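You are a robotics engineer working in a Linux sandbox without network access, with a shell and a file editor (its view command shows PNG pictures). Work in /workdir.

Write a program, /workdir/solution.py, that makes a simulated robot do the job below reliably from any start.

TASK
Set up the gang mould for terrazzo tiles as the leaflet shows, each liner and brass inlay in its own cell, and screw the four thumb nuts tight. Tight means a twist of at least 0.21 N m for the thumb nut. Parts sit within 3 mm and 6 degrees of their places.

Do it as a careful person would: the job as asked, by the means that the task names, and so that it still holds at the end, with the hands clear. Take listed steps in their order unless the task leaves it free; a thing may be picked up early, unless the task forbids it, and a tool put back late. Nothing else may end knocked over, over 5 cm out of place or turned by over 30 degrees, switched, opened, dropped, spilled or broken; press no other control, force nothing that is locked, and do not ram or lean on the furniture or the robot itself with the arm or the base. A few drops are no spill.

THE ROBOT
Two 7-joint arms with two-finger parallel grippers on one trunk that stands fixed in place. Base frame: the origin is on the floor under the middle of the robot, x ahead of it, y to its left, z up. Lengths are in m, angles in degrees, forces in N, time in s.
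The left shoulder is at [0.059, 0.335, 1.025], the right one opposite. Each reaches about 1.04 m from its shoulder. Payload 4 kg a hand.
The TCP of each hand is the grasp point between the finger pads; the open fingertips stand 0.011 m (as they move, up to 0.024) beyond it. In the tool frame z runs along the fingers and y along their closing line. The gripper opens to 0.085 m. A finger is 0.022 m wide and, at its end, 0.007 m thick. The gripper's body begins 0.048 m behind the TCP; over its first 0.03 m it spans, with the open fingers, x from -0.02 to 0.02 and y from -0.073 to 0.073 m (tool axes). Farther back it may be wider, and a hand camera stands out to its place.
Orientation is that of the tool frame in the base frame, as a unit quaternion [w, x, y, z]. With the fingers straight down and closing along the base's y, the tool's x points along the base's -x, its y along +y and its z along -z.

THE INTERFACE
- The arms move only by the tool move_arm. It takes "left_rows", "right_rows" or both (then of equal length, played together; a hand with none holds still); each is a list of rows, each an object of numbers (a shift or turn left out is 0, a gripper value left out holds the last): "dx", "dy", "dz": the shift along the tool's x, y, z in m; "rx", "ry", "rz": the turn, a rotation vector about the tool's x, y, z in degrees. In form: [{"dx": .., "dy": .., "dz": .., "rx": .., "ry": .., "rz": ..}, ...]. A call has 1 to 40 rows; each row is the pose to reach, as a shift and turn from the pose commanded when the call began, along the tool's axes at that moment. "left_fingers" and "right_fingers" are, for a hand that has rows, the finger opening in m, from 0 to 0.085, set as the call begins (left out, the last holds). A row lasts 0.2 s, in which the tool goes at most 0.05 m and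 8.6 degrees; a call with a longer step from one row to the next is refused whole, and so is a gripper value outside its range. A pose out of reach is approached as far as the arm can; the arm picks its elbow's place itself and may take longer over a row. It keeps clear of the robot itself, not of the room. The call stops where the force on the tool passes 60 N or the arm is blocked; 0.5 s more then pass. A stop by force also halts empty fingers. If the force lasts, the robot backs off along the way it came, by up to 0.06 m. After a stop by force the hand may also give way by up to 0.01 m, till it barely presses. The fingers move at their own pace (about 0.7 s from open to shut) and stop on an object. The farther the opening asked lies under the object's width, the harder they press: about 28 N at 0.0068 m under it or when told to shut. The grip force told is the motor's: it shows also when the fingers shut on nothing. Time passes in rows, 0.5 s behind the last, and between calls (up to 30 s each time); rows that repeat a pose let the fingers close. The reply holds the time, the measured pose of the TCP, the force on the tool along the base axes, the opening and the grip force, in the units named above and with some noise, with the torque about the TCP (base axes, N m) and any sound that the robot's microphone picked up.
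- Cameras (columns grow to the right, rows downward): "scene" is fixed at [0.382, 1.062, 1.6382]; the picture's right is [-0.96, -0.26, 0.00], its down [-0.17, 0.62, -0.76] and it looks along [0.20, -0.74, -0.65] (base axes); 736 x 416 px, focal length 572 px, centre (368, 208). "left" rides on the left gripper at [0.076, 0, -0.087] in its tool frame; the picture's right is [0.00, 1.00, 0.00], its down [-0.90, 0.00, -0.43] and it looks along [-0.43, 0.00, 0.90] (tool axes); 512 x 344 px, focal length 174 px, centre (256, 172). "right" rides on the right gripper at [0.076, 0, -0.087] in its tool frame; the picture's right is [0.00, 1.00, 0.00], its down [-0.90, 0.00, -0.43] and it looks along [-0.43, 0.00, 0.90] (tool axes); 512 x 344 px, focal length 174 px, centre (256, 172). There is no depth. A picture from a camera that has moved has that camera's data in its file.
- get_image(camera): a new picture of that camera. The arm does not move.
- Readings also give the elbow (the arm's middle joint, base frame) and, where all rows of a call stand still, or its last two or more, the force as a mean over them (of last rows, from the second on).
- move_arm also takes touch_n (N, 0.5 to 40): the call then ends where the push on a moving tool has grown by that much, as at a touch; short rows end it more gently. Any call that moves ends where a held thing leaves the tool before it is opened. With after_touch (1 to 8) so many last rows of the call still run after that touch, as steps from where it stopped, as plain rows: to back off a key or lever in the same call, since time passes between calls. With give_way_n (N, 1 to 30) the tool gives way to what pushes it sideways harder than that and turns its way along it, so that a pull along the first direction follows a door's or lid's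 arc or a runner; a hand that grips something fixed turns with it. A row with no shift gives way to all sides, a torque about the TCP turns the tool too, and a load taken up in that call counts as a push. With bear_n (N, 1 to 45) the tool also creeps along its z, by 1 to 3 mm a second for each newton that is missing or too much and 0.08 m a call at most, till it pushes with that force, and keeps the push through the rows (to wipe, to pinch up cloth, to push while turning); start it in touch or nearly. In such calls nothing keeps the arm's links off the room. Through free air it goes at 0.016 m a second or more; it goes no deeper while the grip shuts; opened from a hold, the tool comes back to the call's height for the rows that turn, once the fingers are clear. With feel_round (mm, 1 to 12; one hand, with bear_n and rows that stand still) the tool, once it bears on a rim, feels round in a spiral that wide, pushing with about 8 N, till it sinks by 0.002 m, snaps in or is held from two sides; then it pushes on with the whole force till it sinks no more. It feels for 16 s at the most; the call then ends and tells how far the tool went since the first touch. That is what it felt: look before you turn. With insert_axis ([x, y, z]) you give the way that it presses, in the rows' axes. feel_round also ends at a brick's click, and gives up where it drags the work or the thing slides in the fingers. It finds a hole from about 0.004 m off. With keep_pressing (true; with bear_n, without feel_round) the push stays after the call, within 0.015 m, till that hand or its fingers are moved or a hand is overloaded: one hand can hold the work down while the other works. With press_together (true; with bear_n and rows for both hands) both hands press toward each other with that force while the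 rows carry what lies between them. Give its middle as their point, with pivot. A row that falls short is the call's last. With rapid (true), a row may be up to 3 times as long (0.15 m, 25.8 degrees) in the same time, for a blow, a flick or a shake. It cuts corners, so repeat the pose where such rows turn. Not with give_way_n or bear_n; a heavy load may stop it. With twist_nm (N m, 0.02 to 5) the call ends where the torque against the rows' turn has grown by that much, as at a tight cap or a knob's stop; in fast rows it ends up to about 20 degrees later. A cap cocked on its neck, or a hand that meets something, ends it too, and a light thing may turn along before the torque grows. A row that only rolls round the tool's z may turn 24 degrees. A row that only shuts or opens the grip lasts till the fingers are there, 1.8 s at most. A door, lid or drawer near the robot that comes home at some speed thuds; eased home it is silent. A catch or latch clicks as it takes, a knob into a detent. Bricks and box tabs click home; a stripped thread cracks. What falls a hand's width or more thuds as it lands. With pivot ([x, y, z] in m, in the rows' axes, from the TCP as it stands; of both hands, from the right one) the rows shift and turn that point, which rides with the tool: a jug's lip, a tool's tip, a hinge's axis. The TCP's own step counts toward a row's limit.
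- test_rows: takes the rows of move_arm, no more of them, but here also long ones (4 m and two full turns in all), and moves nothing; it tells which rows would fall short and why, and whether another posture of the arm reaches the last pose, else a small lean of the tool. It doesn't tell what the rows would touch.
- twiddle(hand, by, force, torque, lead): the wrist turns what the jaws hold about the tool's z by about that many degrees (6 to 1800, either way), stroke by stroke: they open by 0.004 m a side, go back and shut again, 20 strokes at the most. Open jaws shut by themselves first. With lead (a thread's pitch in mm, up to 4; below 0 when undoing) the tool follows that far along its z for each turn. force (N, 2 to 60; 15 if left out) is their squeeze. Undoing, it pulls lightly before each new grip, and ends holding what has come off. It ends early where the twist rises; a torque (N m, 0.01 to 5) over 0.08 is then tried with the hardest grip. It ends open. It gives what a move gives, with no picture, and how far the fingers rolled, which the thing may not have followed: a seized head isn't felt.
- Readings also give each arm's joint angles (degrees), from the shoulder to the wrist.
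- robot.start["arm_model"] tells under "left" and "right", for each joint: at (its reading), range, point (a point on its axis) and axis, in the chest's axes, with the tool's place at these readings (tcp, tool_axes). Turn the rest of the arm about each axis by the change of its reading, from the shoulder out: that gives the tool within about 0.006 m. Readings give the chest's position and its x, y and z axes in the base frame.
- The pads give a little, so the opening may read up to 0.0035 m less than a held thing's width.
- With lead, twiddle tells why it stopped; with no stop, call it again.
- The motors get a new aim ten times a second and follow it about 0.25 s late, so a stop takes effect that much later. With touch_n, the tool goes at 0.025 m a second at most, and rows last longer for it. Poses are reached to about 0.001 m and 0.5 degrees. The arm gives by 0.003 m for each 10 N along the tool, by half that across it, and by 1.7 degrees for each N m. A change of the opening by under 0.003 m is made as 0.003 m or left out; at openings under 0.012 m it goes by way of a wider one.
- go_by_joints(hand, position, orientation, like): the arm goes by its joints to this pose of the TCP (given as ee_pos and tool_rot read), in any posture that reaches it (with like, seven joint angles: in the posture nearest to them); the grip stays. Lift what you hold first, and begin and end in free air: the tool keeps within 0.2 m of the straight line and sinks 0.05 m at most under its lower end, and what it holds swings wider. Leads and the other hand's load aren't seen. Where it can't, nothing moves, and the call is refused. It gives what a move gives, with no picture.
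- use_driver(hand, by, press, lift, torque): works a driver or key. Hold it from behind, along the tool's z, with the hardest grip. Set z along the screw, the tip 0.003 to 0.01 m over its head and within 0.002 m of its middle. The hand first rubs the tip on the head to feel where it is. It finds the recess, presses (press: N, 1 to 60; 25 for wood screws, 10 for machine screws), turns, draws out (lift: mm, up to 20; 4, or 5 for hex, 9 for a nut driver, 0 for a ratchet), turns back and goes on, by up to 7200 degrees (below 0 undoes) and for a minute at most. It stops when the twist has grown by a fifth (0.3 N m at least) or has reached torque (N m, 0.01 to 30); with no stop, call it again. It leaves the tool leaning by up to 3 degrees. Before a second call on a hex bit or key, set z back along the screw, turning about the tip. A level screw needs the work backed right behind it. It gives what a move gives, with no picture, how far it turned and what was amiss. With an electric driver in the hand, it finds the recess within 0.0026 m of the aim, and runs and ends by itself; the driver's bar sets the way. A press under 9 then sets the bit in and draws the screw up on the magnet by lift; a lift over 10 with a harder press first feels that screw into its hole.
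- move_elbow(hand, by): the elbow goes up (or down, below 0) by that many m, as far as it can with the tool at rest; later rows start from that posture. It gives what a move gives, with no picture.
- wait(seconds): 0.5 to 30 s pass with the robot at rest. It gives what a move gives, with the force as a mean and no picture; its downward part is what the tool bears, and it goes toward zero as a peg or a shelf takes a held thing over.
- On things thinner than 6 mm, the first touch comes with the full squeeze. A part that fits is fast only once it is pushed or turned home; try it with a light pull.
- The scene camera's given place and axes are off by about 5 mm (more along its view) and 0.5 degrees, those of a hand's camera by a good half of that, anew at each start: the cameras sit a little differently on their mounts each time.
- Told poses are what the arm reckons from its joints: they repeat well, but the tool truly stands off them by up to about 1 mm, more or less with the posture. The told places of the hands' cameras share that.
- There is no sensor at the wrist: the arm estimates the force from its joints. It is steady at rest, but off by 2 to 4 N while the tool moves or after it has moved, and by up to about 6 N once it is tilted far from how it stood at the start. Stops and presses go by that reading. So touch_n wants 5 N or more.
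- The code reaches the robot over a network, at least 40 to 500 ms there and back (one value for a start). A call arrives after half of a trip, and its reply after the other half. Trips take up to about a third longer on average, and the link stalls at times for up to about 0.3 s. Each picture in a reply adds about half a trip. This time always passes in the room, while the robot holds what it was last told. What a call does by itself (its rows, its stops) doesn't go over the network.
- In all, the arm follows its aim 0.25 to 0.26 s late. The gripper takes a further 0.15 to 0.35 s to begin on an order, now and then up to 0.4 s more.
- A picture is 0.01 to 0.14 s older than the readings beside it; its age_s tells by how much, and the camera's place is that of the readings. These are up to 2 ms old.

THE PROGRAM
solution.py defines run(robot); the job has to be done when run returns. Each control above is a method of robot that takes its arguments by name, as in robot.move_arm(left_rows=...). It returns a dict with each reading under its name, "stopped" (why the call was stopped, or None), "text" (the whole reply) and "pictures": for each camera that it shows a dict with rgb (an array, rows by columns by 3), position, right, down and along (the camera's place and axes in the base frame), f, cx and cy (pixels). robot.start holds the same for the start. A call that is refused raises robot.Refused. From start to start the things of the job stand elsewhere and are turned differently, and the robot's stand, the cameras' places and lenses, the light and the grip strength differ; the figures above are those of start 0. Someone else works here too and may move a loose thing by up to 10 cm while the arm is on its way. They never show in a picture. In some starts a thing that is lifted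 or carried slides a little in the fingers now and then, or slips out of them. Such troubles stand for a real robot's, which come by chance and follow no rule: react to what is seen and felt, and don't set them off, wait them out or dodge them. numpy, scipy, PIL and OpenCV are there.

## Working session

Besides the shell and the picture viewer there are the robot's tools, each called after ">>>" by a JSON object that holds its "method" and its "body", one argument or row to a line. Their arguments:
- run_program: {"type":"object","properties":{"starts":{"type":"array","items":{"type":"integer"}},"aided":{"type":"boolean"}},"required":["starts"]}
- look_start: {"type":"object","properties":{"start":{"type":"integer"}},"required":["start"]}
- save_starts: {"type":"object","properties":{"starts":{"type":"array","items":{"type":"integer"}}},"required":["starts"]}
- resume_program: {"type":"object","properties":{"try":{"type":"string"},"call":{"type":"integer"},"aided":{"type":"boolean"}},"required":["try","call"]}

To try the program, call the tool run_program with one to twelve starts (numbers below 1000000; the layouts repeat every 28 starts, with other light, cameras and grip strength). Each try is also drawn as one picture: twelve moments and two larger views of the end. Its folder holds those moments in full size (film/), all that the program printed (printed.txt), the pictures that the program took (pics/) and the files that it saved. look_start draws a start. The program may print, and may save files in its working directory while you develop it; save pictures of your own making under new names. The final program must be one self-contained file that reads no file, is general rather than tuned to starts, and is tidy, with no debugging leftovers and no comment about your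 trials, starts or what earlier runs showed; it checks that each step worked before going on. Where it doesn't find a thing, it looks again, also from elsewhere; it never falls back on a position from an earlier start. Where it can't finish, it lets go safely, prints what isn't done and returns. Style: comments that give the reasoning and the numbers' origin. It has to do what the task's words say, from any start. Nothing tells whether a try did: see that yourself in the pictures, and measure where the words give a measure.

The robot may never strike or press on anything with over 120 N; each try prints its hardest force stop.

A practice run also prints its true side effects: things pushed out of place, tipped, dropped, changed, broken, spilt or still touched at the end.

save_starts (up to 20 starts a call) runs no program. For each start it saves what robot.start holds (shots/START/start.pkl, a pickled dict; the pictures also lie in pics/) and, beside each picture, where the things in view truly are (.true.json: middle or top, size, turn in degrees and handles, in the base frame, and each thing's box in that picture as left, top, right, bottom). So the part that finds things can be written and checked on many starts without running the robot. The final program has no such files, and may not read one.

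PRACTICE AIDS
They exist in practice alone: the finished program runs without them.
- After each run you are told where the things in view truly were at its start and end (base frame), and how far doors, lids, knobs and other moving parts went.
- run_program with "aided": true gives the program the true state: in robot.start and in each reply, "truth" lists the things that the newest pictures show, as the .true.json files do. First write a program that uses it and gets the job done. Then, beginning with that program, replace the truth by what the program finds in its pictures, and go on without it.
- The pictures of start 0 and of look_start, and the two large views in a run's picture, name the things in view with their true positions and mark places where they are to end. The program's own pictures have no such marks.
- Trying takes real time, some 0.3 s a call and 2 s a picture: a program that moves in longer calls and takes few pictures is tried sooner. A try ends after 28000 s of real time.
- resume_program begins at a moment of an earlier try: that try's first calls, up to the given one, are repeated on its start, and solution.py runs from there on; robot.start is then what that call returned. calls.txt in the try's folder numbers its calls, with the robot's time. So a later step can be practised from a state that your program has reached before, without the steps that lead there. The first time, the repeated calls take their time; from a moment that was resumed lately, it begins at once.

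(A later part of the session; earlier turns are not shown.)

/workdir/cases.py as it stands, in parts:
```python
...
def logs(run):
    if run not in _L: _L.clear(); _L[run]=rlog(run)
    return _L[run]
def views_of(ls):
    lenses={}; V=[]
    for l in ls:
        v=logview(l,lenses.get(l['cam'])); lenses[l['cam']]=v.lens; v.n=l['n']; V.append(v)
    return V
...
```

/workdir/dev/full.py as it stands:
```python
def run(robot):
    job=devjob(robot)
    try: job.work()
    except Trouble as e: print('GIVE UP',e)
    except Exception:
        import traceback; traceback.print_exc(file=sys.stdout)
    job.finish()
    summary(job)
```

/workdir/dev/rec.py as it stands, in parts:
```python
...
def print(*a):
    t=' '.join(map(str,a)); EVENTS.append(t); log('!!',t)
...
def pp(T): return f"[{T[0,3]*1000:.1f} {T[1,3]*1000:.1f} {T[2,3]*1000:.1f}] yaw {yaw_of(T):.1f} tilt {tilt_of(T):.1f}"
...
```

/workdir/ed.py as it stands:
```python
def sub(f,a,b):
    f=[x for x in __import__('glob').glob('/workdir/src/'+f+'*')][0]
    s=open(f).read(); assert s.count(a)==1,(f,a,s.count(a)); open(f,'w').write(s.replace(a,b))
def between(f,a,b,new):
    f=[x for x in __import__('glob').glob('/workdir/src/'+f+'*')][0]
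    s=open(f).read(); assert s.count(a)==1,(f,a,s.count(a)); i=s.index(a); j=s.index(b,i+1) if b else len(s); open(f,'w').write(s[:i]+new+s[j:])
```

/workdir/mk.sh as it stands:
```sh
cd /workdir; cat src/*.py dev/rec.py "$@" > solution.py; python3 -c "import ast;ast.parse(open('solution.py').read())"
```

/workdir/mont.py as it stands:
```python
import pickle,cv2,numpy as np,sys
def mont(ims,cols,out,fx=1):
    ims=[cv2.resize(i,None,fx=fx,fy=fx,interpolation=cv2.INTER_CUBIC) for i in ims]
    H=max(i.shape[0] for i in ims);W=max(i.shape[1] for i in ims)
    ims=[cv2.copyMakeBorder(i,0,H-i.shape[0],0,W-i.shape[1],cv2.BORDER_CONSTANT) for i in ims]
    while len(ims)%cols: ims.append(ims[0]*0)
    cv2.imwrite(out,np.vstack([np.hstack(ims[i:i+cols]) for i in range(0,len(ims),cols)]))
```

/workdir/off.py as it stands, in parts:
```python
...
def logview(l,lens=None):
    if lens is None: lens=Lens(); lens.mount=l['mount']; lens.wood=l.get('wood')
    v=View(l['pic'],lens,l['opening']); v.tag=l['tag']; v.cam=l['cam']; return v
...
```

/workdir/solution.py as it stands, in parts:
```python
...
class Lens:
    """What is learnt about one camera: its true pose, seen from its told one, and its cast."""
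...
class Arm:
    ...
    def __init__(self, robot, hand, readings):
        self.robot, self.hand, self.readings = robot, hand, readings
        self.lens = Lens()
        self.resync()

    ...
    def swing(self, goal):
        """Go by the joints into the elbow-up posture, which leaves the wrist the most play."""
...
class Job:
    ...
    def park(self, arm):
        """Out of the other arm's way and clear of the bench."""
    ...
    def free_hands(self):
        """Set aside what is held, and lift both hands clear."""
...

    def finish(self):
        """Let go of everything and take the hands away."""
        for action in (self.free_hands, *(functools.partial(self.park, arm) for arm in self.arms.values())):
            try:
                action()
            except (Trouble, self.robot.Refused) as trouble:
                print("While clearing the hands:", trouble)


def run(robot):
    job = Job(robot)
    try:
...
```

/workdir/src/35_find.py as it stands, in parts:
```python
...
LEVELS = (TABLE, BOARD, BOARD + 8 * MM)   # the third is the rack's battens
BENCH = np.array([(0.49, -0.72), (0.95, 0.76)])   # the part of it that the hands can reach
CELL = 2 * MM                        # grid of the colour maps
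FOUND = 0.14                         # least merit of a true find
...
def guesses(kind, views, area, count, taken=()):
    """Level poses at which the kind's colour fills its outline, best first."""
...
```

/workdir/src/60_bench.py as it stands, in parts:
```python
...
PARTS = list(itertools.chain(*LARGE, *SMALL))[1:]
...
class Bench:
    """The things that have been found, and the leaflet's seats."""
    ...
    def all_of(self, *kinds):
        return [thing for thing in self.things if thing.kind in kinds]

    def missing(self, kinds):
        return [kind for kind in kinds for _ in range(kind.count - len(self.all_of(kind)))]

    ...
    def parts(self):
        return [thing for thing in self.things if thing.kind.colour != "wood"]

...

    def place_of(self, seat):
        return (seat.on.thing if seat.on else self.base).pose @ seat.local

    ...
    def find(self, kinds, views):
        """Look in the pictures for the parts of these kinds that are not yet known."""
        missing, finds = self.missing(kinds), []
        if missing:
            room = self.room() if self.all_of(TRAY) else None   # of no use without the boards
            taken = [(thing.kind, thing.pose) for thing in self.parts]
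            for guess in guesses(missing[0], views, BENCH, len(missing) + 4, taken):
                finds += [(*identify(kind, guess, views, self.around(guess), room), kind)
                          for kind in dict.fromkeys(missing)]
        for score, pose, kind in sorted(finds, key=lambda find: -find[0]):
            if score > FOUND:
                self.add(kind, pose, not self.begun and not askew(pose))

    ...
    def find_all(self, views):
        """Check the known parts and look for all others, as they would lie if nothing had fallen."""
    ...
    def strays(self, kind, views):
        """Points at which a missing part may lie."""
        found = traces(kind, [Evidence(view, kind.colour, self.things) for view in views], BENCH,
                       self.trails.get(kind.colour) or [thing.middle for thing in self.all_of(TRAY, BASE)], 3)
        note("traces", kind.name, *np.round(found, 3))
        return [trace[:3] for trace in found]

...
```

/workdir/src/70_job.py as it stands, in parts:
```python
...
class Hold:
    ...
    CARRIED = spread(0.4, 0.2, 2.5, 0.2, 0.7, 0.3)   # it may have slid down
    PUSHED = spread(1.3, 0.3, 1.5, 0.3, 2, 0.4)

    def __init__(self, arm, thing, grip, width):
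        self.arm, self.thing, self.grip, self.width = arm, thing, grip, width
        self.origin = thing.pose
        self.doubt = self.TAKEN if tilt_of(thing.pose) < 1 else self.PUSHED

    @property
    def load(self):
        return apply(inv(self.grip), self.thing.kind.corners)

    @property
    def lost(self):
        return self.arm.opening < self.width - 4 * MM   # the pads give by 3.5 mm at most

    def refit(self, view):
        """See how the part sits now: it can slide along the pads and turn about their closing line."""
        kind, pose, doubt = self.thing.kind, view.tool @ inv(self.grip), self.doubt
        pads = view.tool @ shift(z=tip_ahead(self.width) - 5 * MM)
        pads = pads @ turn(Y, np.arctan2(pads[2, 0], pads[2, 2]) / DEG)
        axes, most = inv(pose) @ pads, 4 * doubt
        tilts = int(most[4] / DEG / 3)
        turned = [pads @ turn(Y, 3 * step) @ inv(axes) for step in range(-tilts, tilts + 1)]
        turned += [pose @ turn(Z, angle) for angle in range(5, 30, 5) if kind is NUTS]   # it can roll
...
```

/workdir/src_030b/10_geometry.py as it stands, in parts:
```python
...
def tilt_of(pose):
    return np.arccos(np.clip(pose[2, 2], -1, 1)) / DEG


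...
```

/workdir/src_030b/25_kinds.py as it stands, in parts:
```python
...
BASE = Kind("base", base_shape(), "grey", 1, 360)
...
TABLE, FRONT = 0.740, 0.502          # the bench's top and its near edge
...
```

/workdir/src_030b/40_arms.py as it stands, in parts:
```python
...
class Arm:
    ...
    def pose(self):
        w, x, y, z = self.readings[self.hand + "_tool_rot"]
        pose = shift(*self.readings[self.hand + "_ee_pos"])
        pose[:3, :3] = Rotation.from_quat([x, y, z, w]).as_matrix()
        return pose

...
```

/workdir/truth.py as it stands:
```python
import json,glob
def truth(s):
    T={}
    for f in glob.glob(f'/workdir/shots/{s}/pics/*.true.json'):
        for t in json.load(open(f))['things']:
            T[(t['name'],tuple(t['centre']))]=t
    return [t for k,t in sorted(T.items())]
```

```bash
cd /workdir && cat off.py t25.py | head -90; grep -n "found\|examined\|missing" runs/031_start10/trace.txt | cut -c1-110 | head -40
```

```text
import pickle,glob,sys
def lib(files=None):
    g={}
    for f in sorted(glob.glob('/workdir/src/*.py')):
        exec(compile(open(f).read(),f,'exec'),g)
    return g
globals().update(lib())
from mont import mont
def toolpose(st,h):
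    q=st[h+'_tool_rot']; T=shift(*st[h+'_ee_pos']); T[:3,:3]=Rotation.from_quat([q[1],q[2],q[3],q[0]]).as_matrix(); return T
def oldview(l,mount=np.eye(4)):
    h=l['cam']; return View(l['pic'],mount,toolpose(l['state'],h),l['state'][h+'_gripper_width'])
def draw(view,things,fx=3,others=(),crop=None,hand=False,pad=15):
    im=cv2.resize(np.ascontiguousarray(view.rgb[...,::-1]),None,fx=fx,fy=fx,interpolation=cv2.INTER_CUBIC)
    allp=[]
    for i,(sh,po) in enumerate(things):
        s=view.edges_of(sh,po,[t for j,t in enumerate(things) if j!=i]+list(others))
        if not len(s): continue
        px=view.project(apply(po,s[:,:3])); allp.append(px)
        for u in (px+.5)*fx-.5: cv2.circle(im,(int(round(u[0]*16)),int(round(u[1]*16))),8 if fx<4 else 14,(255,0,255),-1,cv2.LINE_AA,4)
    if hand:
        for so in hand_shape(view.opening).in_view:
            px=view.project(apply(view.tool,so.corners)); hull=cv2.convexHull(np.clip((px+.5)*fx-.5,-5e3,5e3).astype(np.int32))
            cv2.polylines(im,[hull],True,(0,255,0),1)
    if crop and allp:
        a=np.vstack(allp); lo=np.maximum(a.min(0)-pad,0)*fx; hi=(a.max(0)+pad)*fx
        im=im[int(lo[1]):int(hi[1]),int(lo[0]):int(hi[0])]
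    return im
def pp(T): 
    return f"[{T[0,3]*1000:.2f} {T[1,3]*1000:.2f} {T[2,3]*1000:.2f}] yaw {yaw_of(T):.2f} tilt {tilt_of(T):.2f}"
def ps(T):
    s=to_step(T); return str(np.round(np.r_[s[:3]*1000,s[3:]/DEG],2))
def dimfit(make,d0,poses,viewsets,loose,others=(),mountfree=False,mount=np.eye(4),iters=(4,3,2,2,2),sig=2.0):
    """make(dims)->Shape with constant sample count is not guaranteed, so use per-iteration numeric derivative via nearest sample index"""
    from scipy.optimize import least_squares
    names=list(d0); d=np.array([d0[k] for k in names],float); dinit=d.copy(); poses=list(poses); exp=list(poses)
    for reach in iters:
        sh=make(dict(zip(names,d))); D=[]
        for k in range(len(d)):
            for e in (1e-3,-1e-3):
                dd=d.copy(); dd[k]+=e; s2=make(dict(zip(names,dd)))
                if len(s2.samples)==len(sh.samples): break
            D.append((s2.samples[:,:3]-sh.samples[:,:3])/e)
        D=np.stack(D,-1)
        sh.samples=np.c_[sh.samples,np.arange(len(sh.samples))]
        n=len(d)+6*len(poses)+6; A=np.zeros((n,n)); b=np.zeros(n); tot=0;L=0;sq=0
        for i,(po,views) in enumerate(zip(poses,viewsets)):
            sl=slice(len(d)+6*i,len(d)+6*i+6); A[sl,sl]+=np.diag(loose**-2.); b[sl]-=to_step(inv(exp[i])@po)/loose**2
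            for v in views:
                s=v.edges_of(sh,po,others)
                if not len(s): continue
                m=Matches(v,s,po,reach); pts,miss,w=m.errors(po,reach*0.35); g=m.gradient(pts)
                J=np.zeros((len(s),n)); J[:,:len(d)]=np.einsum('ni,nik->nk',g@po[:3,:3],D[s[:,14].astype(int)])
                J[:,sl]=lever(pts,g,po)
                if mountfree: J[:,-6:]=-lever(pts,g,v.camera)
                A+=J.T@(J*w[:,None]); b-=J.T@(miss*w); tot+=w.sum(); L+=m.length.sum(); sq+=(w*miss**2).sum()
        pm=spread(3,3,3,.4,.4,.4)**-2.; A[-6:,-6:]+=np.diag(pm)
        if mountfree: b[-6:]-=pm*to_step(mount)
        A[:len(d),:len(d)]+=np.eye(len(d))/sig**2; b[:len(d)]-=(d-dinit)/sig**2
        x=np.linalg.solve(A,b); d+=x[:len(d)]
        for i in range(len(poses)): poses[i]=poses[i]@from_step(x[len(d)+6*i:len(d)+6*i+6])
        if mountfree:
            mount=mount@from_step(x[-6:])
            for vs in viewsets:
                for v in vs: v.lens.mount=mount
    sd=np.sqrt(np.diag(np.linalg.inv(A)))[:len(d)]
    print(' '.join(f'{k}={v:.2f}({s:.2f})' for k,v,s in zip(names,d,sd)),'| support %.2f rms %.2f'%(tot/L,np.sqrt(sq/tot)))
    return dict(zip(names,d)),poses,mount
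def logview(l,lens=None):
    if lens is None: lens=Lens(); lens.mount=l['mount']; lens.wood=l.get('wood')
    v=View(l['pic'],lens,l['opening']); v.tag=l['tag']; v.cam=l['cam']; return v
def loadlog(n): return pickle.load(open(glob.glob(f'/workdir/runs/{n:03d}_*/log.pkl')[0],'rb'))

SURV={int(f.split('start')[1].split('/')[0]):f for f in sorted(glob.glob('/workdir/runs/00[89]_*/log.pkl'))}
def surv(s): return pickle.load(open(SURV[s],'rb'))

def survviews(s):
    le={h:Lens() for h in HANDS}; V=[logview(l,le[l['cam']]) for l in surv(s)]
    for h in HANDS: le[h].learn_wood([v for v in V if v.cam==h and v.tag=='survey'])
    for h in HANDS: W=[v for v in V if v.cam==h and v.tag=="survey"]; fit_mount(W)
    return V

def readlog(path):
    L=[]
    with open(path,'rb') as f:
        while True:
            try: l=pickle.load(f)
            except EOFError: return L
            if isinstance(l,list): return l
            if 'pic' in l: l['pic']['rgb']=cv2.imdecode(l['pic']['png'],1)
13:  found base [749.4 90.9 740.0] yaw -89.6 tilt 0.0
14:  found slotted side [684.7 370.8 757.0] yaw -0.0 tilt 0.0
15:  found slotted side [684.7 313.7 757.0] yaw -0.1 tilt 0.0
16:  found strap [684.5 428.3 757.0] yaw -0.0 tilt 0.0
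17:  found strap [684.2 485.6 757.0] yaw -0.0 tilt 0.0
18:  found red liner [590.0 55.7 749.0] yaw -90.0 tilt 0.0
19:  found blue liner [547.1 226.4 749.0] yaw 104.5 tilt 0.0
20:  found green liner [625.6 -21.5 749.0] yaw 5.7 tilt 0.0
21:  found yellow liner [589.9 133.9 749.0] yaw -90.0 tilt 0.0
22:  found divider [585.5 -144.5 749.0] yaw 90.3 tilt 0.0
23:  found divider [635.1 -144.5 749.0] yaw 90.0 tilt 0.0
24:  found divider [685.6 -144.5 749.0] yaw 89.9 tilt 0.0
25:  found divider [785.2 -144.3 749.0] yaw 89.4 tilt 0.0
26:  found divider [735.7 -144.4 749.0] yaw 90.0 tilt 0.0
27:  found round inlay [679.4 -233.0 749.0] yaw 0.0 tilt 0.0
28:  found square inlay [607.8 -223.4 749.0] yaw 28.9 tilt 0.0
29:  found hexagon inlay [563.3 -668.2 750.5] yaw 0.3 tilt 34.0
30:  found thumb nut [545.3 -103.0 749.0] yaw 18.6 tilt 0.0
31:  found thumb nut [769.1 -280.5 749.0] yaw 16.7 tilt 0.0
32:  found thumb nut [731.2 -353.3 740.0] yaw -4.6 tilt 0.0
33:  found thumb nut [682.0 -352.4 740.0] yaw -2.8 tilt 0.0
37:  examined hexagon inlay 0.03 0.04 [619.1 -669.7 751.8] yaw 11.7 tilt 42.6
42:  examined hexagon inlay 0.03 0.02 [586.6 -677.7 804.8] yaw -145.0 tilt 53.6
46:  examined hexagon inlay 0.03 0.04 [650.2 -706.8 752.6] yaw 88.8 tilt 48.9
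50:  examined hexagon inlay 0.02 0.03 [621.1 -623.4 740.0] yaw -157.7 tilt 0.0
51:  missing hexagon inlay
64:  found hexagon inlay [547.7 -224.5 749.0] yaw 39.0 tilt 0.0
```

```bash
cd /workdir && cat cases.py | head -30; cat t25.py; cat > t75.py <<'EOF'
from cases import *
ims=[]
for run in ('031_start10','031_start9'):
    L=logs(run)[:12]; V=views_of(L)
    ims+=[np.ascontiguousarray(V[i].rgb[...,::-1]) for i in (6,7,9)]
mont(ims,3,'v/a.png')
EOF
python3 t75.py
```

```text
from off import *
_L={}
def logs(run):
    if run not in _L: _L.clear(); _L[run]=rlog(run)
    return _L[run]
def views_of(ls):
    lenses={}; V=[]
    for l in ls:
        v=logview(l,lenses.get(l['cam'])); lenses[l['cam']]=v.lens; v.n=l['n']; V.append(v)
    return V
def survey_after(run,n,count=12):
    L=logs(run); S=[i for i,l in enumerate(L) if abs(l['aim'][2,3]-.873)<1.5e-3 and not l.get('held') and l['n']>n][:count]
    return views_of([L[i] for i in S]),[Thing(ALLK[a],p) for a,p in L[min(S[-1]+1,len(L)-1)]['things']]
CASES=[("030_start7","hexagon inlay",748,(706,-2,756),(685,-184),(720,80)),("030_start7","strap",1424,(694,185,787),(676,485),(675,160)),("030_start7","divider",1064,(687,217,783),(585,-95),(720,280)),("030_start7","divider",1178,(645,-20,753),(685,-95),(720,160)),
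 ("030_start8","round inlay",385,(724,-214,760),(756,-397),(735,-170)),("030_start8","square inlay",630,(694,-219,766),(593,-374),(735,-110)),("030_start8","divider",1257,(739,-250,771),(785,-295),(730,-140)),("030_start8","divider",1482,(799,-253,757),(735,-295),(730,-24)),
 ("029_start3","red liner",100,(718,-5,774),(560,-130),(727,0))]
from off import *
from truth import truth
import time
KN={'gang mould base':BASE,'slotted side':SIDES,'clamp strap':STRAPS,'divider':DIVIDERS,'thumb nut':NUTS,**{k.name:k for k in LINERS.values()},**{k.name:k for k in INLAYS.values()}}
G=Bench.find.__globals__; _id=G['identify']; ALL=[]
def ident(k,*a):
    r=_id(k,*a); ALL.append((k,*r)); return r
G['identify']=ident
for s in map(int,sys.argv[1:]):
    V=[v for v in survviews(s) if v.tag=='survey']; b=Bench(); sc={}; t0=time.time(); ALL.clear()
    G['note']=lambda *a:sc.setdefault(a[1],[]).append(round(a[2],2)) if a[0]=='found' else None
    b.find_all(V); GROUPS=LARGE+SMALL
    bad=[]
    for t in truth(s%28):
        C=b.all_of(KN[t['name']])
        if not C: continue
        c=min(C,key=lambda c:np.linalg.norm(c.middle-t['centre'])); d=np.linalg.norm(c.middle-t['centre'])*1e3
        if d>3.3 or abs(tilt_of(c.pose)-t['tilt'])>4: bad.append((t['name'],float(round(d,1)),round(tilt_of(c.pose)),t['tilt']))
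    false={}
    for k,m,p in ALL:
        if all(np.linalg.norm(t.pose[:3,3]-p[:3,3])>.005 for t in b.all_of(k)): false[k.name]=max(false.get(k.name,0),m)
    pickle.dump([(t.kind.name,t.pose) for t in b.things],open(f'found_{s}.pkl','wb'))
    print(s,len(b.things),[k.name for G_ in GROUPS for k in b.missing(G_)],bad,round(time.time()-t0),'\n   ',' '.join(f"{k[:3]} {min(v)*100:.0f}/{false.get(k,0)*100:.0f}" for k,v in sorted(sc.items())),flush=True)
```

View /workdir/v/a.png

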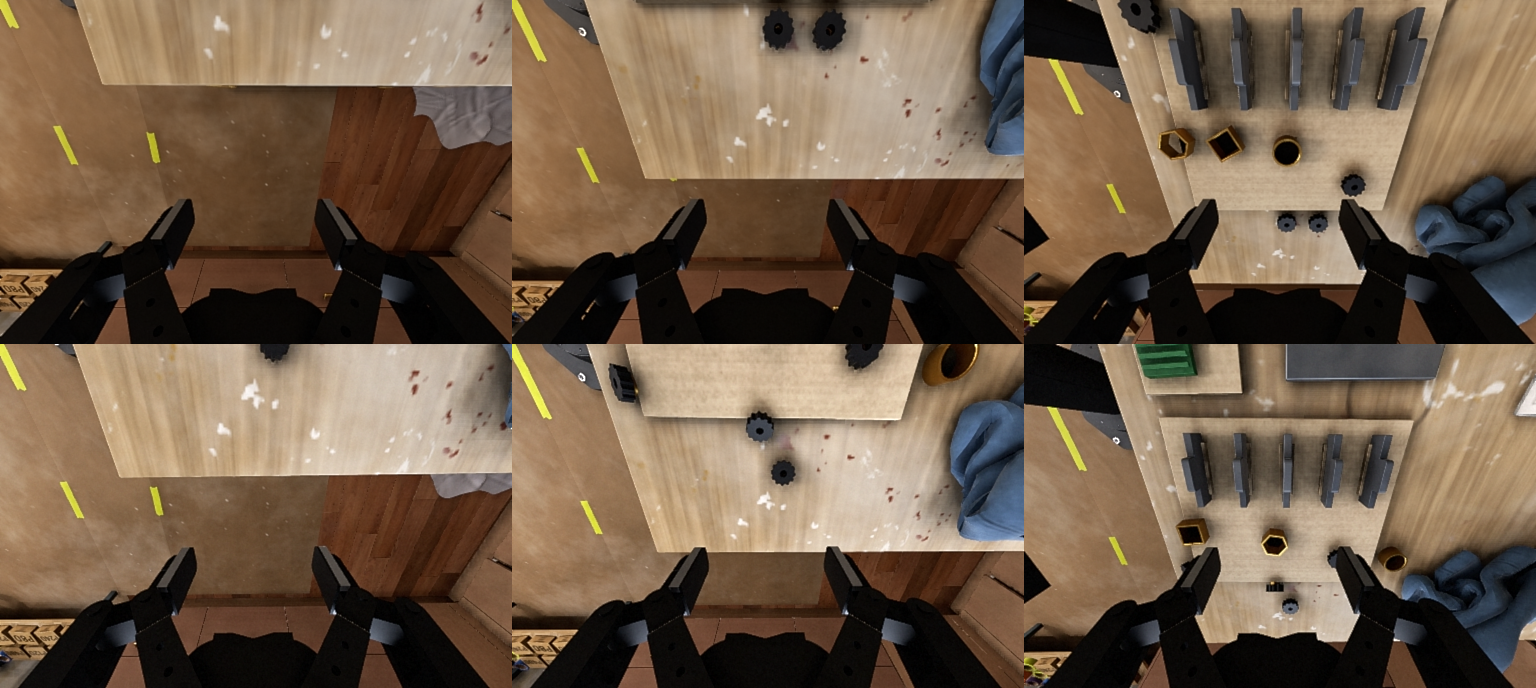

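```bash
cd /workdir && cat > p7.py <<'EOF'
from ed import *
sub('35','''BENCH = np.array([(0.49, -0.72), (0.95, 0.76)])   # the part of it that the hands can reach
''','''BENCH = np.array([(FRONT, -0.72), (0.95, 0.76)])   # the part of it that the hands can reach
''')
sub('60','''    def place_of(self, seat):''','''    @property
    def area(self):
        """Where to look for parts. The bench ends 0.6 m beside the base; the floor has their colours too."""
        area = BENCH.copy()
        for base in self.all_of(BASE):
            area[:, 1] = area[:, 1].clip(base.pose[1, 3] - 0.58, base.pose[1, 3] + 0.58)
        return area

    def place_of(self, seat):''')
sub('60','guesses(missing[0], views, BENCH,','guesses(missing[0], views, self.area,')
sub('60','for view in views], BENCH,','for view in views], self.area,')
EOF
python3 p7.py; cat > t76.py <<'EOF'
from cases import *
import time
G=Bench.find.__globals__; _id=G['identify']; ALL=[]
def ident(k,*a):
    r=_id(k,*a); ALL.append((k,*r,a[0])); return r
G['identify']=ident
for run in sys.argv[1:]:
    L=logs(run); le={}
    for l in L[:14]:
        if l['wood'] is not None and l['cam'] not in le: le[l['cam']]=logview(l).lens
    for l in L:
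        if l['cam'] not in le and l['wood'] is not None: le[l['cam']]=logview(l).lens
    V=[logview(l,le[l['cam']]) for l in L[:12]]; b=Bench(); ALL.clear(); t0=time.time()
    b.find_all(V); print(run,[k.name for k in b.missing(PARTS)],round(time.time()-t0),[(t.kind.name,round(tilt_of(t.pose))) for t in b.things if not t.sure])
    for k,m,p,g in ALL:
        if b.missing([k]) or (not all(t.sure for t in b.all_of(k)) and len(sys.argv)<4): print('   ',k.name,round(m,2),pp(p),pp(g))
EOF
python3 t76.py 031_start10 031_start9
```

```text
031_start10 [] 25 []
031_start9 [] 28 [('thumb nut', 40), ('thumb nut', 39)]
    thumb nut 0.52 [757.68 -328.99 749.00] yaw 22.79 tilt 0.00 [758.00 -329.48 749.00] yaw 0.00 tilt 0.00
    thumb nut 0.44 [662.71 -387.65 745.54] yaw 1.64 tilt 39.72 [664.00 -393.48 749.00] yaw 0.00 tilt 0.00
    thumb nut 0.57 [689.71 -442.60 740.00] yaw -4.37 tilt 0.00 [688.00 -441.48 749.00] yaw 0.00 tilt 0.00
    thumb nut 0.3 [533.03 -354.72 745.36] yaw 4.44 tilt 39.04 [534.00 -355.48 749.00] yaw 0.00 tilt 0.00
    thumb nut 0.11 [781.71 -200.66 745.65] yaw 3.41 tilt 40.16 [792.00 -201.48 749.00] yaw 0.00 tilt 0.00
    thumb nut 0.15 [575.82 -208.15 749.00] yaw 15.55 tilt 0.00 [568.00 -199.48 749.00] yaw 0.00 tilt 0.00
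    thumb nut 0.13 [780.24 -224.06 743.97] yaw 13.35 tilt 33.54 [792.00 -223.48 749.00] yaw 0.00 tilt 0.00
    thumb nut 0.11 [732.61 -204.32 749.00] yaw -2.27 tilt 0.00 [738.00 -201.48 749.00] yaw 0.00 tilt 0.00
```

```bash
cd /workdir && cat > p7.py <<'EOF'
from ed import *
between('70','    def finish(self):',None,'''    def finish(self):
        """Let go of everything and take the hands back to where they began."""
        try:
            self.free_hands()
            for arm in self.arms.values():
                self.park(arm)
            for arm in self.arms.values():
                arm.swing(arm.home)
        except (Trouble, self.robot.Refused) as trouble:
            print("While clearing the hands:", trouble)
''')
sub('40','''        self.lens = Lens()
''','''        self.lens, self.home = Lens(), self.pose
''')
EOF
python3 p7.py; bash mk.sh dev/full.py; python3 -c "
import solution"
```

```text
(no output)
```

>>> {"method": "run_program", "body": {
  "starts": [43,44,45,46,48,49,51,53,54,55],
  "aided": true
}}

```text
start 43: the program ran to its end; ended at 803 s after 366 calls; force stops 0; side effects: none; picture: runs/032_start43/film.png
truly, at the start (base frame, m): gang mould base middle [0.744, 0.046, 0.767], turned -92.0 degrees; slotted side middle [0.7, 0.265, 0.771], turned 0.0 degrees; clamp strap middle [0.701, 0.437, 0.761], turned 0.0 degrees; slotted side middle [0.7, 0.322, 0.771], turned 0.0 degrees; clamp strap middle [0.701, 0.38, 0.761], turned 0.0 degrees; divider middle [0.585, -0.195, 0.77], turned -90.0 degrees; divider middle [0.635, -0.195, 0.77], turned -90.0 degrees; divider middle [0.685, -0.195, 0.77], turned -90.0 degrees; divider middle [0.735, -0.195, 0.77], turned -90.0 degrees; divider middle [0.785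, -0.195, 0.77], turned -90.0 degrees; round inlay middle [0.837, -0.296, 0.755], turned 74.0 degrees; red liner middle [0.552, 0.006, 0.756], turned -49.0 degrees; square inlay middle [0.528, -0.234, 0.754], turned -24.0 degrees; blue liner middle [0.556, 0.167, 0.756], turned 178.0 degrees; green liner middle [0.594, -0.088, 0.755], turned -88.0 degrees; hexagon inlay middle [0.556, -0.313, 0.758], turned 78.0 degrees
truly, at the end (base frame, m): gang mould base middle [0.74, 0.069, 0.767], turned -87.0 degrees; slotted side middle [0.79, 0.071, 0.765], turned 93.0 degrees; clamp strap middle [0.701, 0.437, 0.761], turned 0.0 degrees; slotted side middle [0.689, 0.066, 0.765], turned -87.0 degrees; clamp strap middle [0.701, 0.38, 0.761], turned 0.0 degrees; divider middle [0.585, -0.195, 0.77], turned -90.0 degrees; divider middle [0.635, -0.195, 0.77], turned -90.0 degrees; divider middle [0.685, -0.195, 0.77], turned -90.0 degrees; divider middle [0.735, -0.195, 0.77], turned -90.0 degrees; divider middle [0.785, -0.195, 0.77], turned -90.0 degrees; round inlay middle [0.837, -0.296, 0.755], turned 74.0 degrees; red liner middle [0.734, 0.155, 0.758], turned -87.0 degrees; square inlay middle [0.528, -0.234, 0.754], turned -24.0 degrees; blue liner middle [0.738, 0.098, 0.758], turned -88.0 degrees; green liner middle [0.598, -0.058, 0.755], turned -88.0 degrees; hexagon inlay middle [0.556, -0.313, 0.758], turned 78.0 degrees
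seats 5 tight 0 calls 366 cpu 150
294 s: the hand did not get to the green liner
357 s: no way was found to bring the green liner
546 s: no way was found to bring the green liner
587 s: no way was found to bring the green liner
632 s: no way was found to bring the green liner
681 s: no way was found to bring the green liner
728 s: no way was found to bring the green liner
775 s: no way was found to bring the green liner
GIVE UP no way was found to bring the green liner

start 44: the program ran to its end; ended at 2064 s after 747 calls; force stops 0; side effects: none; picture: runs/032_start44/film.png
truly, at the start (base frame, m): gang mould base middle [0.745, -0.055, 0.767], turned -90.0 degrees; slotted side middle [0.716, 0.164, 0.771], turned 3.0 degrees; clamp strap middle [0.708, 0.335, 0.761], turned 3.0 degrees; slotted side middle [0.713, 0.221, 0.771], turned 3.0 degrees; clamp strap middle [0.711, 0.278, 0.761], turned 3.0 degrees; divider middle [0.585, -0.295, 0.77], turned -90.0 degrees; divider middle [0.635, -0.295, 0.77], turned -90.0 degrees; divider middle [0.685, -0.295, 0.77], turned -90.0 degrees; divider middle [0.735, -0.295, 0.77], turned -90.0 degrees; divider middle [0.785, -0.295, 0.77], turned -90.0 degrees; round inlay middle [0.765, -0.384, 0.758], turned -90.0 degrees; red liner middle [0.59, -0.094, 0.756], turned -90.0 degrees; square inlay middle [0.867, -0.398, 0.749], turned -141.0 degrees; blue liner middle [0.56, 0.063, 0.756], turned -103.0 degrees; green liner middle [0.554, -0.183, 0.755], turned -60.0 degrees; hexagon inlay middle [0.703, -0.383, 0.758], turned -69.0 degrees
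truly, at the end (base frame, m): gang mould base middle [0.73, -0.078, 0.767], turned -92.0 degrees; slotted side middle [0.78, -0.08, 0.765], turned 88.0 degrees; clamp strap middle [0.708, 0.335, 0.761], turned 3.0 degrees; slotted side middle [0.679, -0.075, 0.765], turned -92.0 degrees; clamp strap middle [0.711, 0.278, 0.761], turned 3.0 degrees; divider middle [0.732, -0.02, 0.772], turned -2.0 degrees; divider middle [0.728, -0.135, 0.772], turned -2.0 degrees; divider middle [0.73, -0.078, 0.772], turned -2.0 degrees; divider middle [0.735, 0.038, 0.772], turned -2.0 degrees; divider middle [0.726, -0.193, 0.772], turned -2.0 degrees; round inlay middle [0.726, 0.008, 0.769], turned -17.0 degrees; red liner middle [0.734, 0.008, 0.758], turned -92.0 degrees; square inlay middle [0.724, -0.049, 0.769], turned 178.0 degrees; blue liner middle [0.731, -0.049, 0.758], turned -92.0 degrees; green liner middle [0.729, -0.107, 0.757], turned -93.0 degrees; hexagon inlay middle [0.718, -0.165, 0.769], turned -32.0 degrees
seats 13 tight 0 calls 747 cpu 350
717 s: the divider 5 is not seen in its place
814 s: no way was found to bring the divider 5
1311 s: no way was found to bring the divider 5
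1424 s: no way was found to bring the divider 5
1925 s: no way was found to bring the divider 5
2030 s: no way was found to bring the divider 5
GIVE UP no way was found to bring the divider 5

start 45: the program ran to its end; ended at 2240 s after 980 calls; force stops 0; side effects: none; picture: runs/032_start45/film.png
truly, at the start (base frame, m): gang mould base middle [0.749, 0.044, 0.767], turned -89.0 degrees; slotted side middle [0.685, 0.264, 0.771], turned 0.0 degrees; clamp strap middle [0.685, 0.436, 0.761], turned 0.0 degrees; slotted side middle [0.685, 0.321, 0.771], turned 0.0 degrees; clamp strap middle [0.685, 0.379, 0.761], turned 0.0 degrees; divider middle [0.585, -0.195, 0.77], turned -90.0 degrees; divider middle [0.635, -0.195, 0.77], turned -90.0 degrees; divider middle [0.685, -0.195, 0.77], turned -90.0 degrees; divider middle [0.735, -0.195, 0.77], turned -90.0 degrees; divider middle [0.785, -0.195, 0.77], turned -90.0 degrees; round inlay middle [0.533, -0.238, 0.755], turned -34.0 degrees; red liner middle [0.59, 0.006, 0.756], turned -90.0 degrees; square inlay middle [0.529, -0.308, 0.755], turned -47.0 degrees; blue liner middle [0.619, 0.171, 0.756], turned 151.0 degrees; green liner middle [0.56, -0.075, 0.755], turned 98.0 degrees; hexagon inlay middle [0.614, -0.276, 0.758], turned 16.0 degrees
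truly, at the end (base frame, m): gang mould base middle [0.746, 0.038, 0.767], turned -82.0 degrees; slotted side middle [0.696, 0.03, 0.765], turned -83.0 degrees; clamp strap middle [0.796, 0.044, 0.783], turned -83.0 degrees; slotted side middle [0.796, 0.044, 0.765], turned 98.0 degrees; clamp strap middle [0.697, 0.031, 0.783], turned -82.0 degrees; divider middle [0.731, 0.152, 0.772], turned -172.0 degrees; divider middle [0.738, 0.094, 0.772], turned -172.0 degrees; divider middle [0.755, -0.021, 0.772], turned 8.0 degrees; divider middle [0.747, 0.037, 0.772], turned -172.0 degrees; divider middle [0.763, -0.078, 0.772], turned -172.0 degrees; round inlay middle [0.727, 0.122, 0.769], turned 127.0 degrees; red liner middle [0.735, 0.123, 0.758], turned -81.0 degrees; square inlay middle [0.734, 0.066, 0.769], turned 7.0 degrees; blue liner middle [0.742, 0.066, 0.758], turned -83.0 degrees; green liner middle [0.75, 0.009, 0.757], turned -82.0 degrees; hexagon inlay middle [0.75, -0.05, 0.769], turned -82.0 degrees
seats 20 tight 4 calls 980 cpu 183
514 s: the round inlay is not where it was

start 46: the program ran to its end; ended at 2735 s after 1097 calls; force stops 0; side effects: none; picture: runs/032_start46/film.png
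truly, at the start (base frame, m): gang mould base middle [0.749, 0.07, 0.767], turned -92.0 degrees; slotted side middle [0.685, 0.264, 0.771], turned 0.0 degrees; clamp strap middle [0.685, 0.436, 0.761], turned 0.0 degrees; slotted side middle [0.644, 0.329, 0.771], turned -179.0 degrees; clamp strap middle [0.685, 0.379, 0.761], turned 0.0 degrees; divider middle [0.585, -0.195, 0.77], turned -90.0 degrees; divider middle [0.635, -0.195, 0.77], turned -90.0 degrees; divider middle [0.685, -0.195, 0.77], turned -90.0 degrees; divider middle [0.735, -0.195, 0.77], turned -90.0 degrees; divider middle [0.785, -0.195, 0.77], turned -90.0 degrees; round inlay middle [0.8, -0.279, 0.758], turned -165.0 degrees; red liner middle [0.59, 0.006, 0.756], turned -90.0 degrees; square inlay middle [0.605, -0.284, 0.758], turned -90.0 degrees; blue liner middle [0.579, 0.191, 0.756], turned 93.0 degrees; green liner middle [0.611, -0.082, 0.755], turned 133.0 degrees; hexagon inlay middle [0.533, -0.169, 0.755], turned -32.0 degrees
truly, at the end (base frame, m): gang mould base middle [0.729, 0.074, 0.767], turned -88.0 degrees; slotted side middle [0.779, 0.076, 0.765], turned 92.0 degrees; clamp strap middle [0.779, 0.076, 0.783], turned -89.0 degrees; slotted side middle [0.678, 0.073, 0.765], turned -88.0 degrees; clamp strap middle [0.679, 0.074, 0.783], turned 92.0 degrees; divider middle [0.725, 0.191, 0.772], turned -178.0 degrees; divider middle [0.727, 0.133, 0.772], turned -179.0 degrees; divider middle [0.73, 0.017, 0.772], turned 1.0 degrees; divider middle [0.73, 0.075, 0.772], turned -178.0 degrees; divider middle [0.732, -0.041, 0.772], turned 2.0 degrees; round inlay middle [0.718, 0.161, 0.769], turned -89.0 degrees; red liner middle [0.726, 0.161, 0.758],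 turned -88.0 degrees; square inlay middle [0.721, 0.103, 0.769], turned -178.0 degrees; blue liner middle [0.728, 0.104, 0.758], turned -88.0 degrees; green liner middle [0.73, 0.045, 0.757], turned -89.0 degrees; hexagon inlay middle [0.724, -0.013, 0.769], turned 91.0 degrees
seats 20 tight 4 calls 1097 cpu 212
404 s: stopped in row 3 (right hand): the held thing left the tool; the commanded pose is now the measured one
625 s: stopped in row 4 (left hand): the held thing left the tool; the commanded pose is now the measured one
990 s: the divider 3 does not go in
1379 s: the strap, plain side does not go in

start 48: the program ran to its end; ended at 681 s after 274 calls; force stops 0; side effects: none; picture: runs/032_start48/film.png
truly, at the start (base frame, m): gang mould base middle [0.746, 0.066, 0.767], turned -91.0 degrees; slotted side middle [0.672, 0.263, 0.771], turned 174.0 degrees; clamp strap middle [0.669, 0.447, 0.761], turned -5.0 degrees; slotted side middle [0.659, 0.333, 0.771], turned -5.0 degrees; clamp strap middle [0.664, 0.39, 0.761], turned -5.0 degrees; divider middle [0.585, -0.195, 0.77], turned -90.0 degrees; divider middle [0.635, -0.195, 0.77], turned -90.0 degrees; divider middle [0.685, -0.195, 0.77], turned -90.0 degrees; divider middle [0.735, -0.195, 0.77], turned -90.0 degrees; divider middle [0.785, -0.195, 0.77], turned -90.0 degrees; round inlay middle [0.759, -0.298, 0.758], turned -97.0 degrees; red liner middle [0.594, -0.005, 0.756], turned -90.0 degrees; square inlay middle [0.532, -0.219, 0.755], turned -7.0 degrees; blue liner middle [0.566, 0.159, 0.756], turned 103.0 degrees; green liner middle [0.594, -0.083, 0.755], turned -90.0 degrees; hexagon inlay middle [0.584, -0.28, 0.758], turned -83.0 degrees
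truly, at the end (base frame, m): gang mould base middle [0.735, 0.07, 0.767], turned -87.0 degrees; slotted side middle [0.736, 0.094, 0.766], turned 95.0 degrees; clamp strap middle [0.669, 0.447, 0.761], turned -5.0 degrees; slotted side middle [0.685, 0.068, 0.765], turned -87.0 degrees; clamp strap middle [0.664, 0.39, 0.761], turned -5.0 degrees; divider middle [0.585, -0.195, 0.77], turned -90.0 degrees; divider middle [0.635, -0.195, 0.77], turned -90.0 degrees; divider middle [0.685, -0.195, 0.77], turned -90.0 degrees; divider middle [0.735, -0.195, 0.77], turned -90.0 degrees; divider middle [0.785, -0.195, 0.77], turned -90.0 degrees; round inlay middle [0.759, -0.298, 0.758], turned -97.0 degrees; red liner middle [0.594, -0.005, 0.756], turned -90.0 degrees; square inlay middle [0.532, -0.219, 0.755], turned -7.0 degrees; blue liner middle [0.566, 0.159, 0.756], turned 103.0 degrees; green liner middle [0.594, -0.083, 0.755], turned -90.0 degrees; hexagon inlay middle [0.584, -0.28, 0.758], turned -83.0 degrees
seats 1 tight 0 calls 274 cpu 250
156 s: stopped in row 12 (left hand): the held thing left the tool; the commanded pose is now the measured one
226 s: no way was found to bring the slotted side, pin side
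347 s: no way was found to bring the slotted side, pin side
396 s: no way was found to bring the slotted side, pin side
455 s: no way was found to bring the slotted side, pin side
516 s: no way was found to bring the slotted side, pin side
577 s: no way was found to bring the slotted side, pin side
639 s: no way was found to bring the slotted side, pin side
GIVE UP no way was found to bring the slotted side, pin side

start 49: the program ran to its end; ended at 3554 s after 1492 calls; force stops 0; side effects: none; picture: runs/032_start49/film.png
truly, at the start (base frame, m): gang mould base middle [0.749, 0.03, 0.767], turned -93.0 degrees; slotted side middle [0.655, 0.26, 0.771], turned -4.0 degrees; clamp strap middle [0.667, 0.431, 0.761], turned -4.0 degrees; slotted side middle [0.659, 0.316, 0.771], turned -4.0 degrees; clamp strap middle [0.663, 0.374, 0.761], turned -4.0 degrees; divider middle [0.585, -0.195, 0.77], turned -90.0 degrees; divider middle [0.635, -0.195, 0.77], turned -90.0 degrees; divider middle [0.685, -0.195, 0.77], turned -90.0 degrees; divider middle [0.735, -0.195, 0.77], turned -90.0 degrees; divider middle [0.785, -0.195, 0.77], turned -90.0 degrees; round inlay middle [0.804, -0.302, 0.758], turned 128.0 degrees; red liner middle [0.59, 0.006, 0.756], turned -90.0 degrees; square inlay middle [0.529, -0.338, 0.755], turned 127.0 degrees; blue liner middle [0.59, 0.162, 0.756], turned -90.0 degrees; green liner middle [0.602, -0.084, 0.755], turned 123.0 degrees; hexagon inlay middle [0.709, -0.292, 0.758], turned -117.0 degrees
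truly, at the end (base frame, m): gang mould base middle [0.724, 0.055, 0.767], turned -89.0 degrees; slotted side middle [0.774, 0.056, 0.765], turned 91.0 degrees; clamp strap middle [0.774, 0.056, 0.783], turned -89.0 degrees; slotted side middle [0.674, 0.054, 0.765], turned -89.0 degrees; clamp strap middle [0.674, 0.054, 0.783], turned -89.0 degrees; divider middle [0.728, -0.061, 0.772], turned -179.0 degrees; divider middle [0.721, 0.171, 0.772], turned -179.0 degrees; divider middle [0.724, 0.055, 0.772], turned 1.0 degrees; divider middle [0.723, 0.113, 0.772], turned -179.0 degrees; divider middle [0.726, -0.002, 0.772], turned 1.0 degrees; round inlay middle [0.716, 0.142, 0.769], turned 160.0 degrees; red liner middle [0.723, 0.142, 0.758], turned -89.0 degrees; square inlay middle [0.715, 0.083, 0.769], turned -179.0 degrees; blue liner middle [0.723, 0.084, 0.758], turned -89.0 degrees; green liner middle [0.725, 0.026, 0.757], turned -89.0 degrees; hexagon inlay middle [0.718, -0.031, 0.769], turned 150.0 degrees
seats 20 tight 4 calls 1492 cpu 542
548 s: the divider 1 is not seen in its place
1301 s: the divider 1 does not go in
1863 s: the divider is not where it was
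1919 s: the divider is not where it was
2128 s: the divider is not where it was

start 51: the program ran to its end; ended at 599 s after 316 calls; force stops 0; side effects: none; picture: runs/032_start51/film.png
truly, at the start (base frame, m): gang mould base middle [0.749, 0.145, 0.767], turned -90.0 degrees; slotted side middle [0.716, 0.362, 0.771], turned -2.0 degrees; clamp strap middle [0.722, 0.533, 0.761], turned -2.0 degrees; slotted side middle [0.718, 0.419, 0.771], turned -2.0 degrees; clamp strap middle [0.72, 0.476, 0.761], turned -2.0 degrees; divider middle [0.585, -0.095, 0.77], turned -90.0 degrees; divider middle [0.635, -0.095, 0.77], turned -90.0 degrees; divider middle [0.685, -0.095, 0.77], turned -90.0 degrees; divider middle [0.735, -0.095, 0.77], turned -90.0 degrees; divider middle [0.785, -0.095, 0.77], turned -90.0 degrees; round inlay middle [0.867, -0.182, 0.749], turned 5.0 degrees; red liner middle [0.59, 0.106, 0.756], turned -90.0 degrees; square inlay middle [0.565, -0.194, 0.758], turned 133.0 degrees; blue liner middle [0.59, 0.262, 0.756], turned -90.0 degrees; green liner middle [0.618, 0.016, 0.755], turned -151.0 degrees; hexagon inlay middle [0.532, -0.087, 0.754], turned 177.0 degrees
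truly, at the end (base frame, m): gang mould base middle [0.711, 0.149, 0.767], turned -86.0 degrees; slotted side middle [0.761, 0.153, 0.765], turned 94.0 degrees; clamp strap middle [0.722, 0.533, 0.761], turned -2.0 degrees; slotted side middle [0.661, 0.145, 0.765], turned -86.0 degrees; clamp strap middle [0.72, 0.476, 0.761], turned -2.0 degrees; divider middle [0.585, -0.095, 0.77], turned -90.0 degrees; divider middle [0.635, -0.095, 0.77], turned -90.0 degrees; divider middle [0.685, -0.095, 0.77], turned -90.0 degrees; divider middle [0.735, -0.095, 0.77], turned -90.0 degrees; divider middle [0.785, -0.095, 0.77], turned -90.0 degrees; round inlay middle [0.867, -0.182, 0.749], turned 5.0 degrees; red liner middle [0.705, 0.236, 0.758], turned -86.0 degrees; square inlay middle [0.565, -0.194, 0.758], turned 133.0 degrees; blue liner middle [0.709, 0.178, 0.758], turned -86.0 degrees; green liner middle [0.613, 0.015, 0.755], turned -154.0 degrees; hexagon inlay middle [0.532, -0.087, 0.754], turned 177.0 degrees
seats 5 tight 0 calls 316 cpu 141
181 s: no way was found to bring the green liner
336 s: no way was found to bring the green liner
367 s: no way was found to bring the green liner
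410 s: no way was found to bring the green liner
452 s: no way was found to bring the green liner
521 s: no way was found to bring the green liner
570 s: no way was found to bring the green liner
GIVE UP no way was found to bring the green liner

start 53: the program ran to its end; ended at 2068 s after 887 calls; force stops 0; side effects: none; picture: runs/032_start53/film.png
truly, at the start (base frame, m): gang mould base middle [0.752, 0.031, 0.767], turned -89.0 degrees; slotted side middle [0.707, 0.265, 0.771], turned 3.0 degrees; clamp strap middle [0.698, 0.437, 0.761], turned 3.0 degrees; slotted side middle [0.704, 0.322, 0.771], turned 3.0 degrees; clamp strap middle [0.701, 0.38, 0.761], turned 3.0 degrees; divider middle [0.585, -0.195, 0.77], turned -90.0 degrees; divider middle [0.635, -0.195, 0.77], turned -90.0 degrees; divider middle [0.685, -0.195, 0.77], turned -90.0 degrees; divider middle [0.735, -0.195, 0.77], turned -90.0 degrees; divider middle [0.785, -0.195, 0.77], turned -90.0 degrees; round inlay middle [0.792, -0.277, 0.758], turned 98.0 degrees; red liner middle [0.566, -0.005, 0.756], turned -92.0 degrees; square inlay middle [0.547, -0.284, 0.758], turned -65.0 degrees; blue liner middle [0.606, 0.15, 0.756], turned -172.0 degrees; green liner middle [0.563, -0.083, 0.755], turned -92.0 degrees; hexagon inlay middle [0.53, -0.167, 0.754], turned -147.0 degrees
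truly, at the end (base frame, m): gang mould base middle [0.726, 0.048, 0.767], turned -84.0 degrees; slotted side middle [0.776, 0.053, 0.765], turned 95.0 degrees; clamp strap middle [0.676, 0.043, 0.783], turned -85.0 degrees; slotted side middle [0.676, 0.044, 0.765], turned -85.0 degrees; clamp strap middle [0.775, 0.053, 0.783], turned -84.0 degrees; divider middle [0.714, 0.164, 0.772], turned -174.0 degrees; divider middle [0.721, 0.107, 0.772], turned -174.0 degrees; divider middle [0.732, -0.009, 0.772], turned 6.0 degrees; divider middle [0.726, 0.049, 0.772], turned -174.0 degrees; divider middle [0.738, -0.067, 0.772], turned 6.0 degrees; round inlay middle [0.71, 0.134, 0.769], turned 165.0 degrees; red liner middle [0.718, 0.135, 0.758], turned -84.0 degrees; square inlay middle [0.716, 0.077, 0.769], turned 5.0 degrees; blue liner middle [0.724, 0.077, 0.758], turned -85.0 degrees; green liner middle [0.73, 0.02, 0.757], turned -85.0 degrees; hexagon inlay middle [0.727, -0.039, 0.769], turned -145.0 degrees
seats 20 tight 4 calls 887 cpu 159

start 54: the program ran to its end; ended at 1786 s after 834 calls; force stops 0; side effects: none; picture: runs/032_start54/film.png
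truly, at the start (base frame, m): gang mould base middle [0.748, 0.01, 0.767], turned -83.0 degrees; slotted side middle [0.685, 0.214, 0.771], turned 0.0 degrees; clamp strap middle [0.685, 0.386, 0.761], turned 0.0 degrees; slotted side middle [0.685, 0.271, 0.771], turned 0.0 degrees; clamp strap middle [0.685, 0.329, 0.761], turned 0.0 degrees; divider middle [0.585, -0.245, 0.77], turned -90.0 degrees; divider middle [0.635, -0.245, 0.77], turned -90.0 degrees; divider middle [0.685, -0.245, 0.77], turned -90.0 degrees; divider middle [0.735, -0.245, 0.77], turned -90.0 degrees; divider middle [0.785, -0.245, 0.77], turned -90.0 degrees; round inlay middle [0.534, -0.315, 0.755], turned 68.0 degrees; red liner middle [0.567, -0.038, 0.756], turned -90.0 degrees; square inlay middle [0.546, -0.222, 0.758], turned 25.0 degrees; blue liner middle [0.567, 0.118, 0.756], turned -90.0 degrees; green liner middle [0.567, -0.116, 0.755], turned -90.0 degrees; hexagon inlay middle [0.818, -0.34, 0.758], turned 170.0 degrees
truly, at the end (base frame, m): gang mould base middle [0.723, 0.022, 0.767], turned -82.0 degrees; slotted side middle [0.673, 0.014, 0.765], turned -82.0 degrees; clamp strap middle [0.772, 0.029, 0.783], turned -81.0 degrees; slotted side middle [0.772, 0.028, 0.765], turned 99.0 degrees; clamp strap middle [0.674, 0.015, 0.783], turned -82.0 degrees; divider middle [0.715, 0.079, 0.772], turned 8.0 degrees; divider middle [0.732, -0.036, 0.772], turned 8.0 degrees; divider middle [0.723, 0.022, 0.772], turned 8.0 degrees; divider middle [0.706, 0.136, 0.772], turned -172.0 degrees; divider middle [0.74, -0.093, 0.772], turned 8.0 degrees; round inlay middle [0.703, 0.107, 0.769], turned 104.0 degrees; red liner middle [0.711, 0.108, 0.758], turned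 -81.0 degrees; square inlay middle [0.711, 0.05, 0.769], turned 99.0 degrees; blue liner middle [0.719, 0.05, 0.758], turned -81.0 degrees; green liner middle [0.728, -0.007, 0.757], turned -82.0 degrees; hexagon inlay middle [0.729, -0.067, 0.769], turned 159.0 degrees
seats 20 tight 4 calls 834 cpu 111

start 55: the program ran to its end; ended at 2022 s after 850 calls; force stops 0; side effects: none; picture: runs/032_start55/film.png
truly, at the start (base frame, m): gang mould base middle [0.752, 0.145, 0.767], turned -84.0 degrees; slotted side middle [0.685, 0.364, 0.771], turned 0.0 degrees; clamp strap middle [0.685, 0.536, 0.761], turned 0.0 degrees; slotted side middle [0.685, 0.421, 0.771], turned 0.0 degrees; clamp strap middle [0.685, 0.479, 0.761], turned 0.0 degrees; divider middle [0.585, -0.095, 0.77], turned -90.0 degrees; divider middle [0.635, -0.095, 0.77], turned -90.0 degrees; divider middle [0.685, -0.095, 0.77], turned -90.0 degrees; divider middle [0.735, -0.095, 0.77], turned -90.0 degrees; divider middle [0.785, -0.095, 0.77], turned -90.0 degrees; round inlay middle [0.765, -0.184, 0.758], turned -90.0 degrees; red liner middle [0.614, 0.107, 0.756], turned 176.0 degrees; square inlay middle [0.537, -0.111, 0.756], turned 90.0 degrees; blue liner middle [0.59, 0.262, 0.756], turned -90.0 degrees; green liner middle [0.59, 0.028, 0.755], turned -90.0 degrees; hexagon inlay middle [0.846, -0.206, 0.749], turned 147.0 degrees
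truly, at the end (base frame, m): gang mould base middle [0.735, 0.155, 0.767], turned -86.0 degrees; slotted side middle [0.785, 0.159, 0.765], turned 94.0 degrees; clamp strap middle [0.785, 0.158, 0.783], turned -86.0 degrees; slotted side middle [0.685, 0.152, 0.765], turned -87.0 degrees; clamp strap middle [0.685, 0.151, 0.783], turned -86.0 degrees; divider middle [0.727, 0.271, 0.772], turned -176.0 degrees; divider middle [0.731, 0.213, 0.772], turned -176.0 degrees; divider middle [0.735, 0.156, 0.772], turned -176.0 degrees; divider middle [0.739, 0.098, 0.772], turned -176.0 degrees; divider middle [0.741, 0.04, 0.772], turned -176.0 degrees; round inlay middle [0.721, 0.242, 0.769], turned -10.0 degrees; red liner middle [0.729, 0.242, 0.758], turned -87.0 degrees; square inlay middle [0.726, 0.183, 0.769], turned 94.0 degrees; blue liner middle [0.733, 0.184, 0.758], turned -86.0 degrees; green liner middle [0.737, 0.126, 0.757], turned -86.0 degrees; hexagon inlay middle [0.732, 0.068, 0.77], turned 153.0 degrees
seats 20 tight 4 calls 850 cpu 97
```

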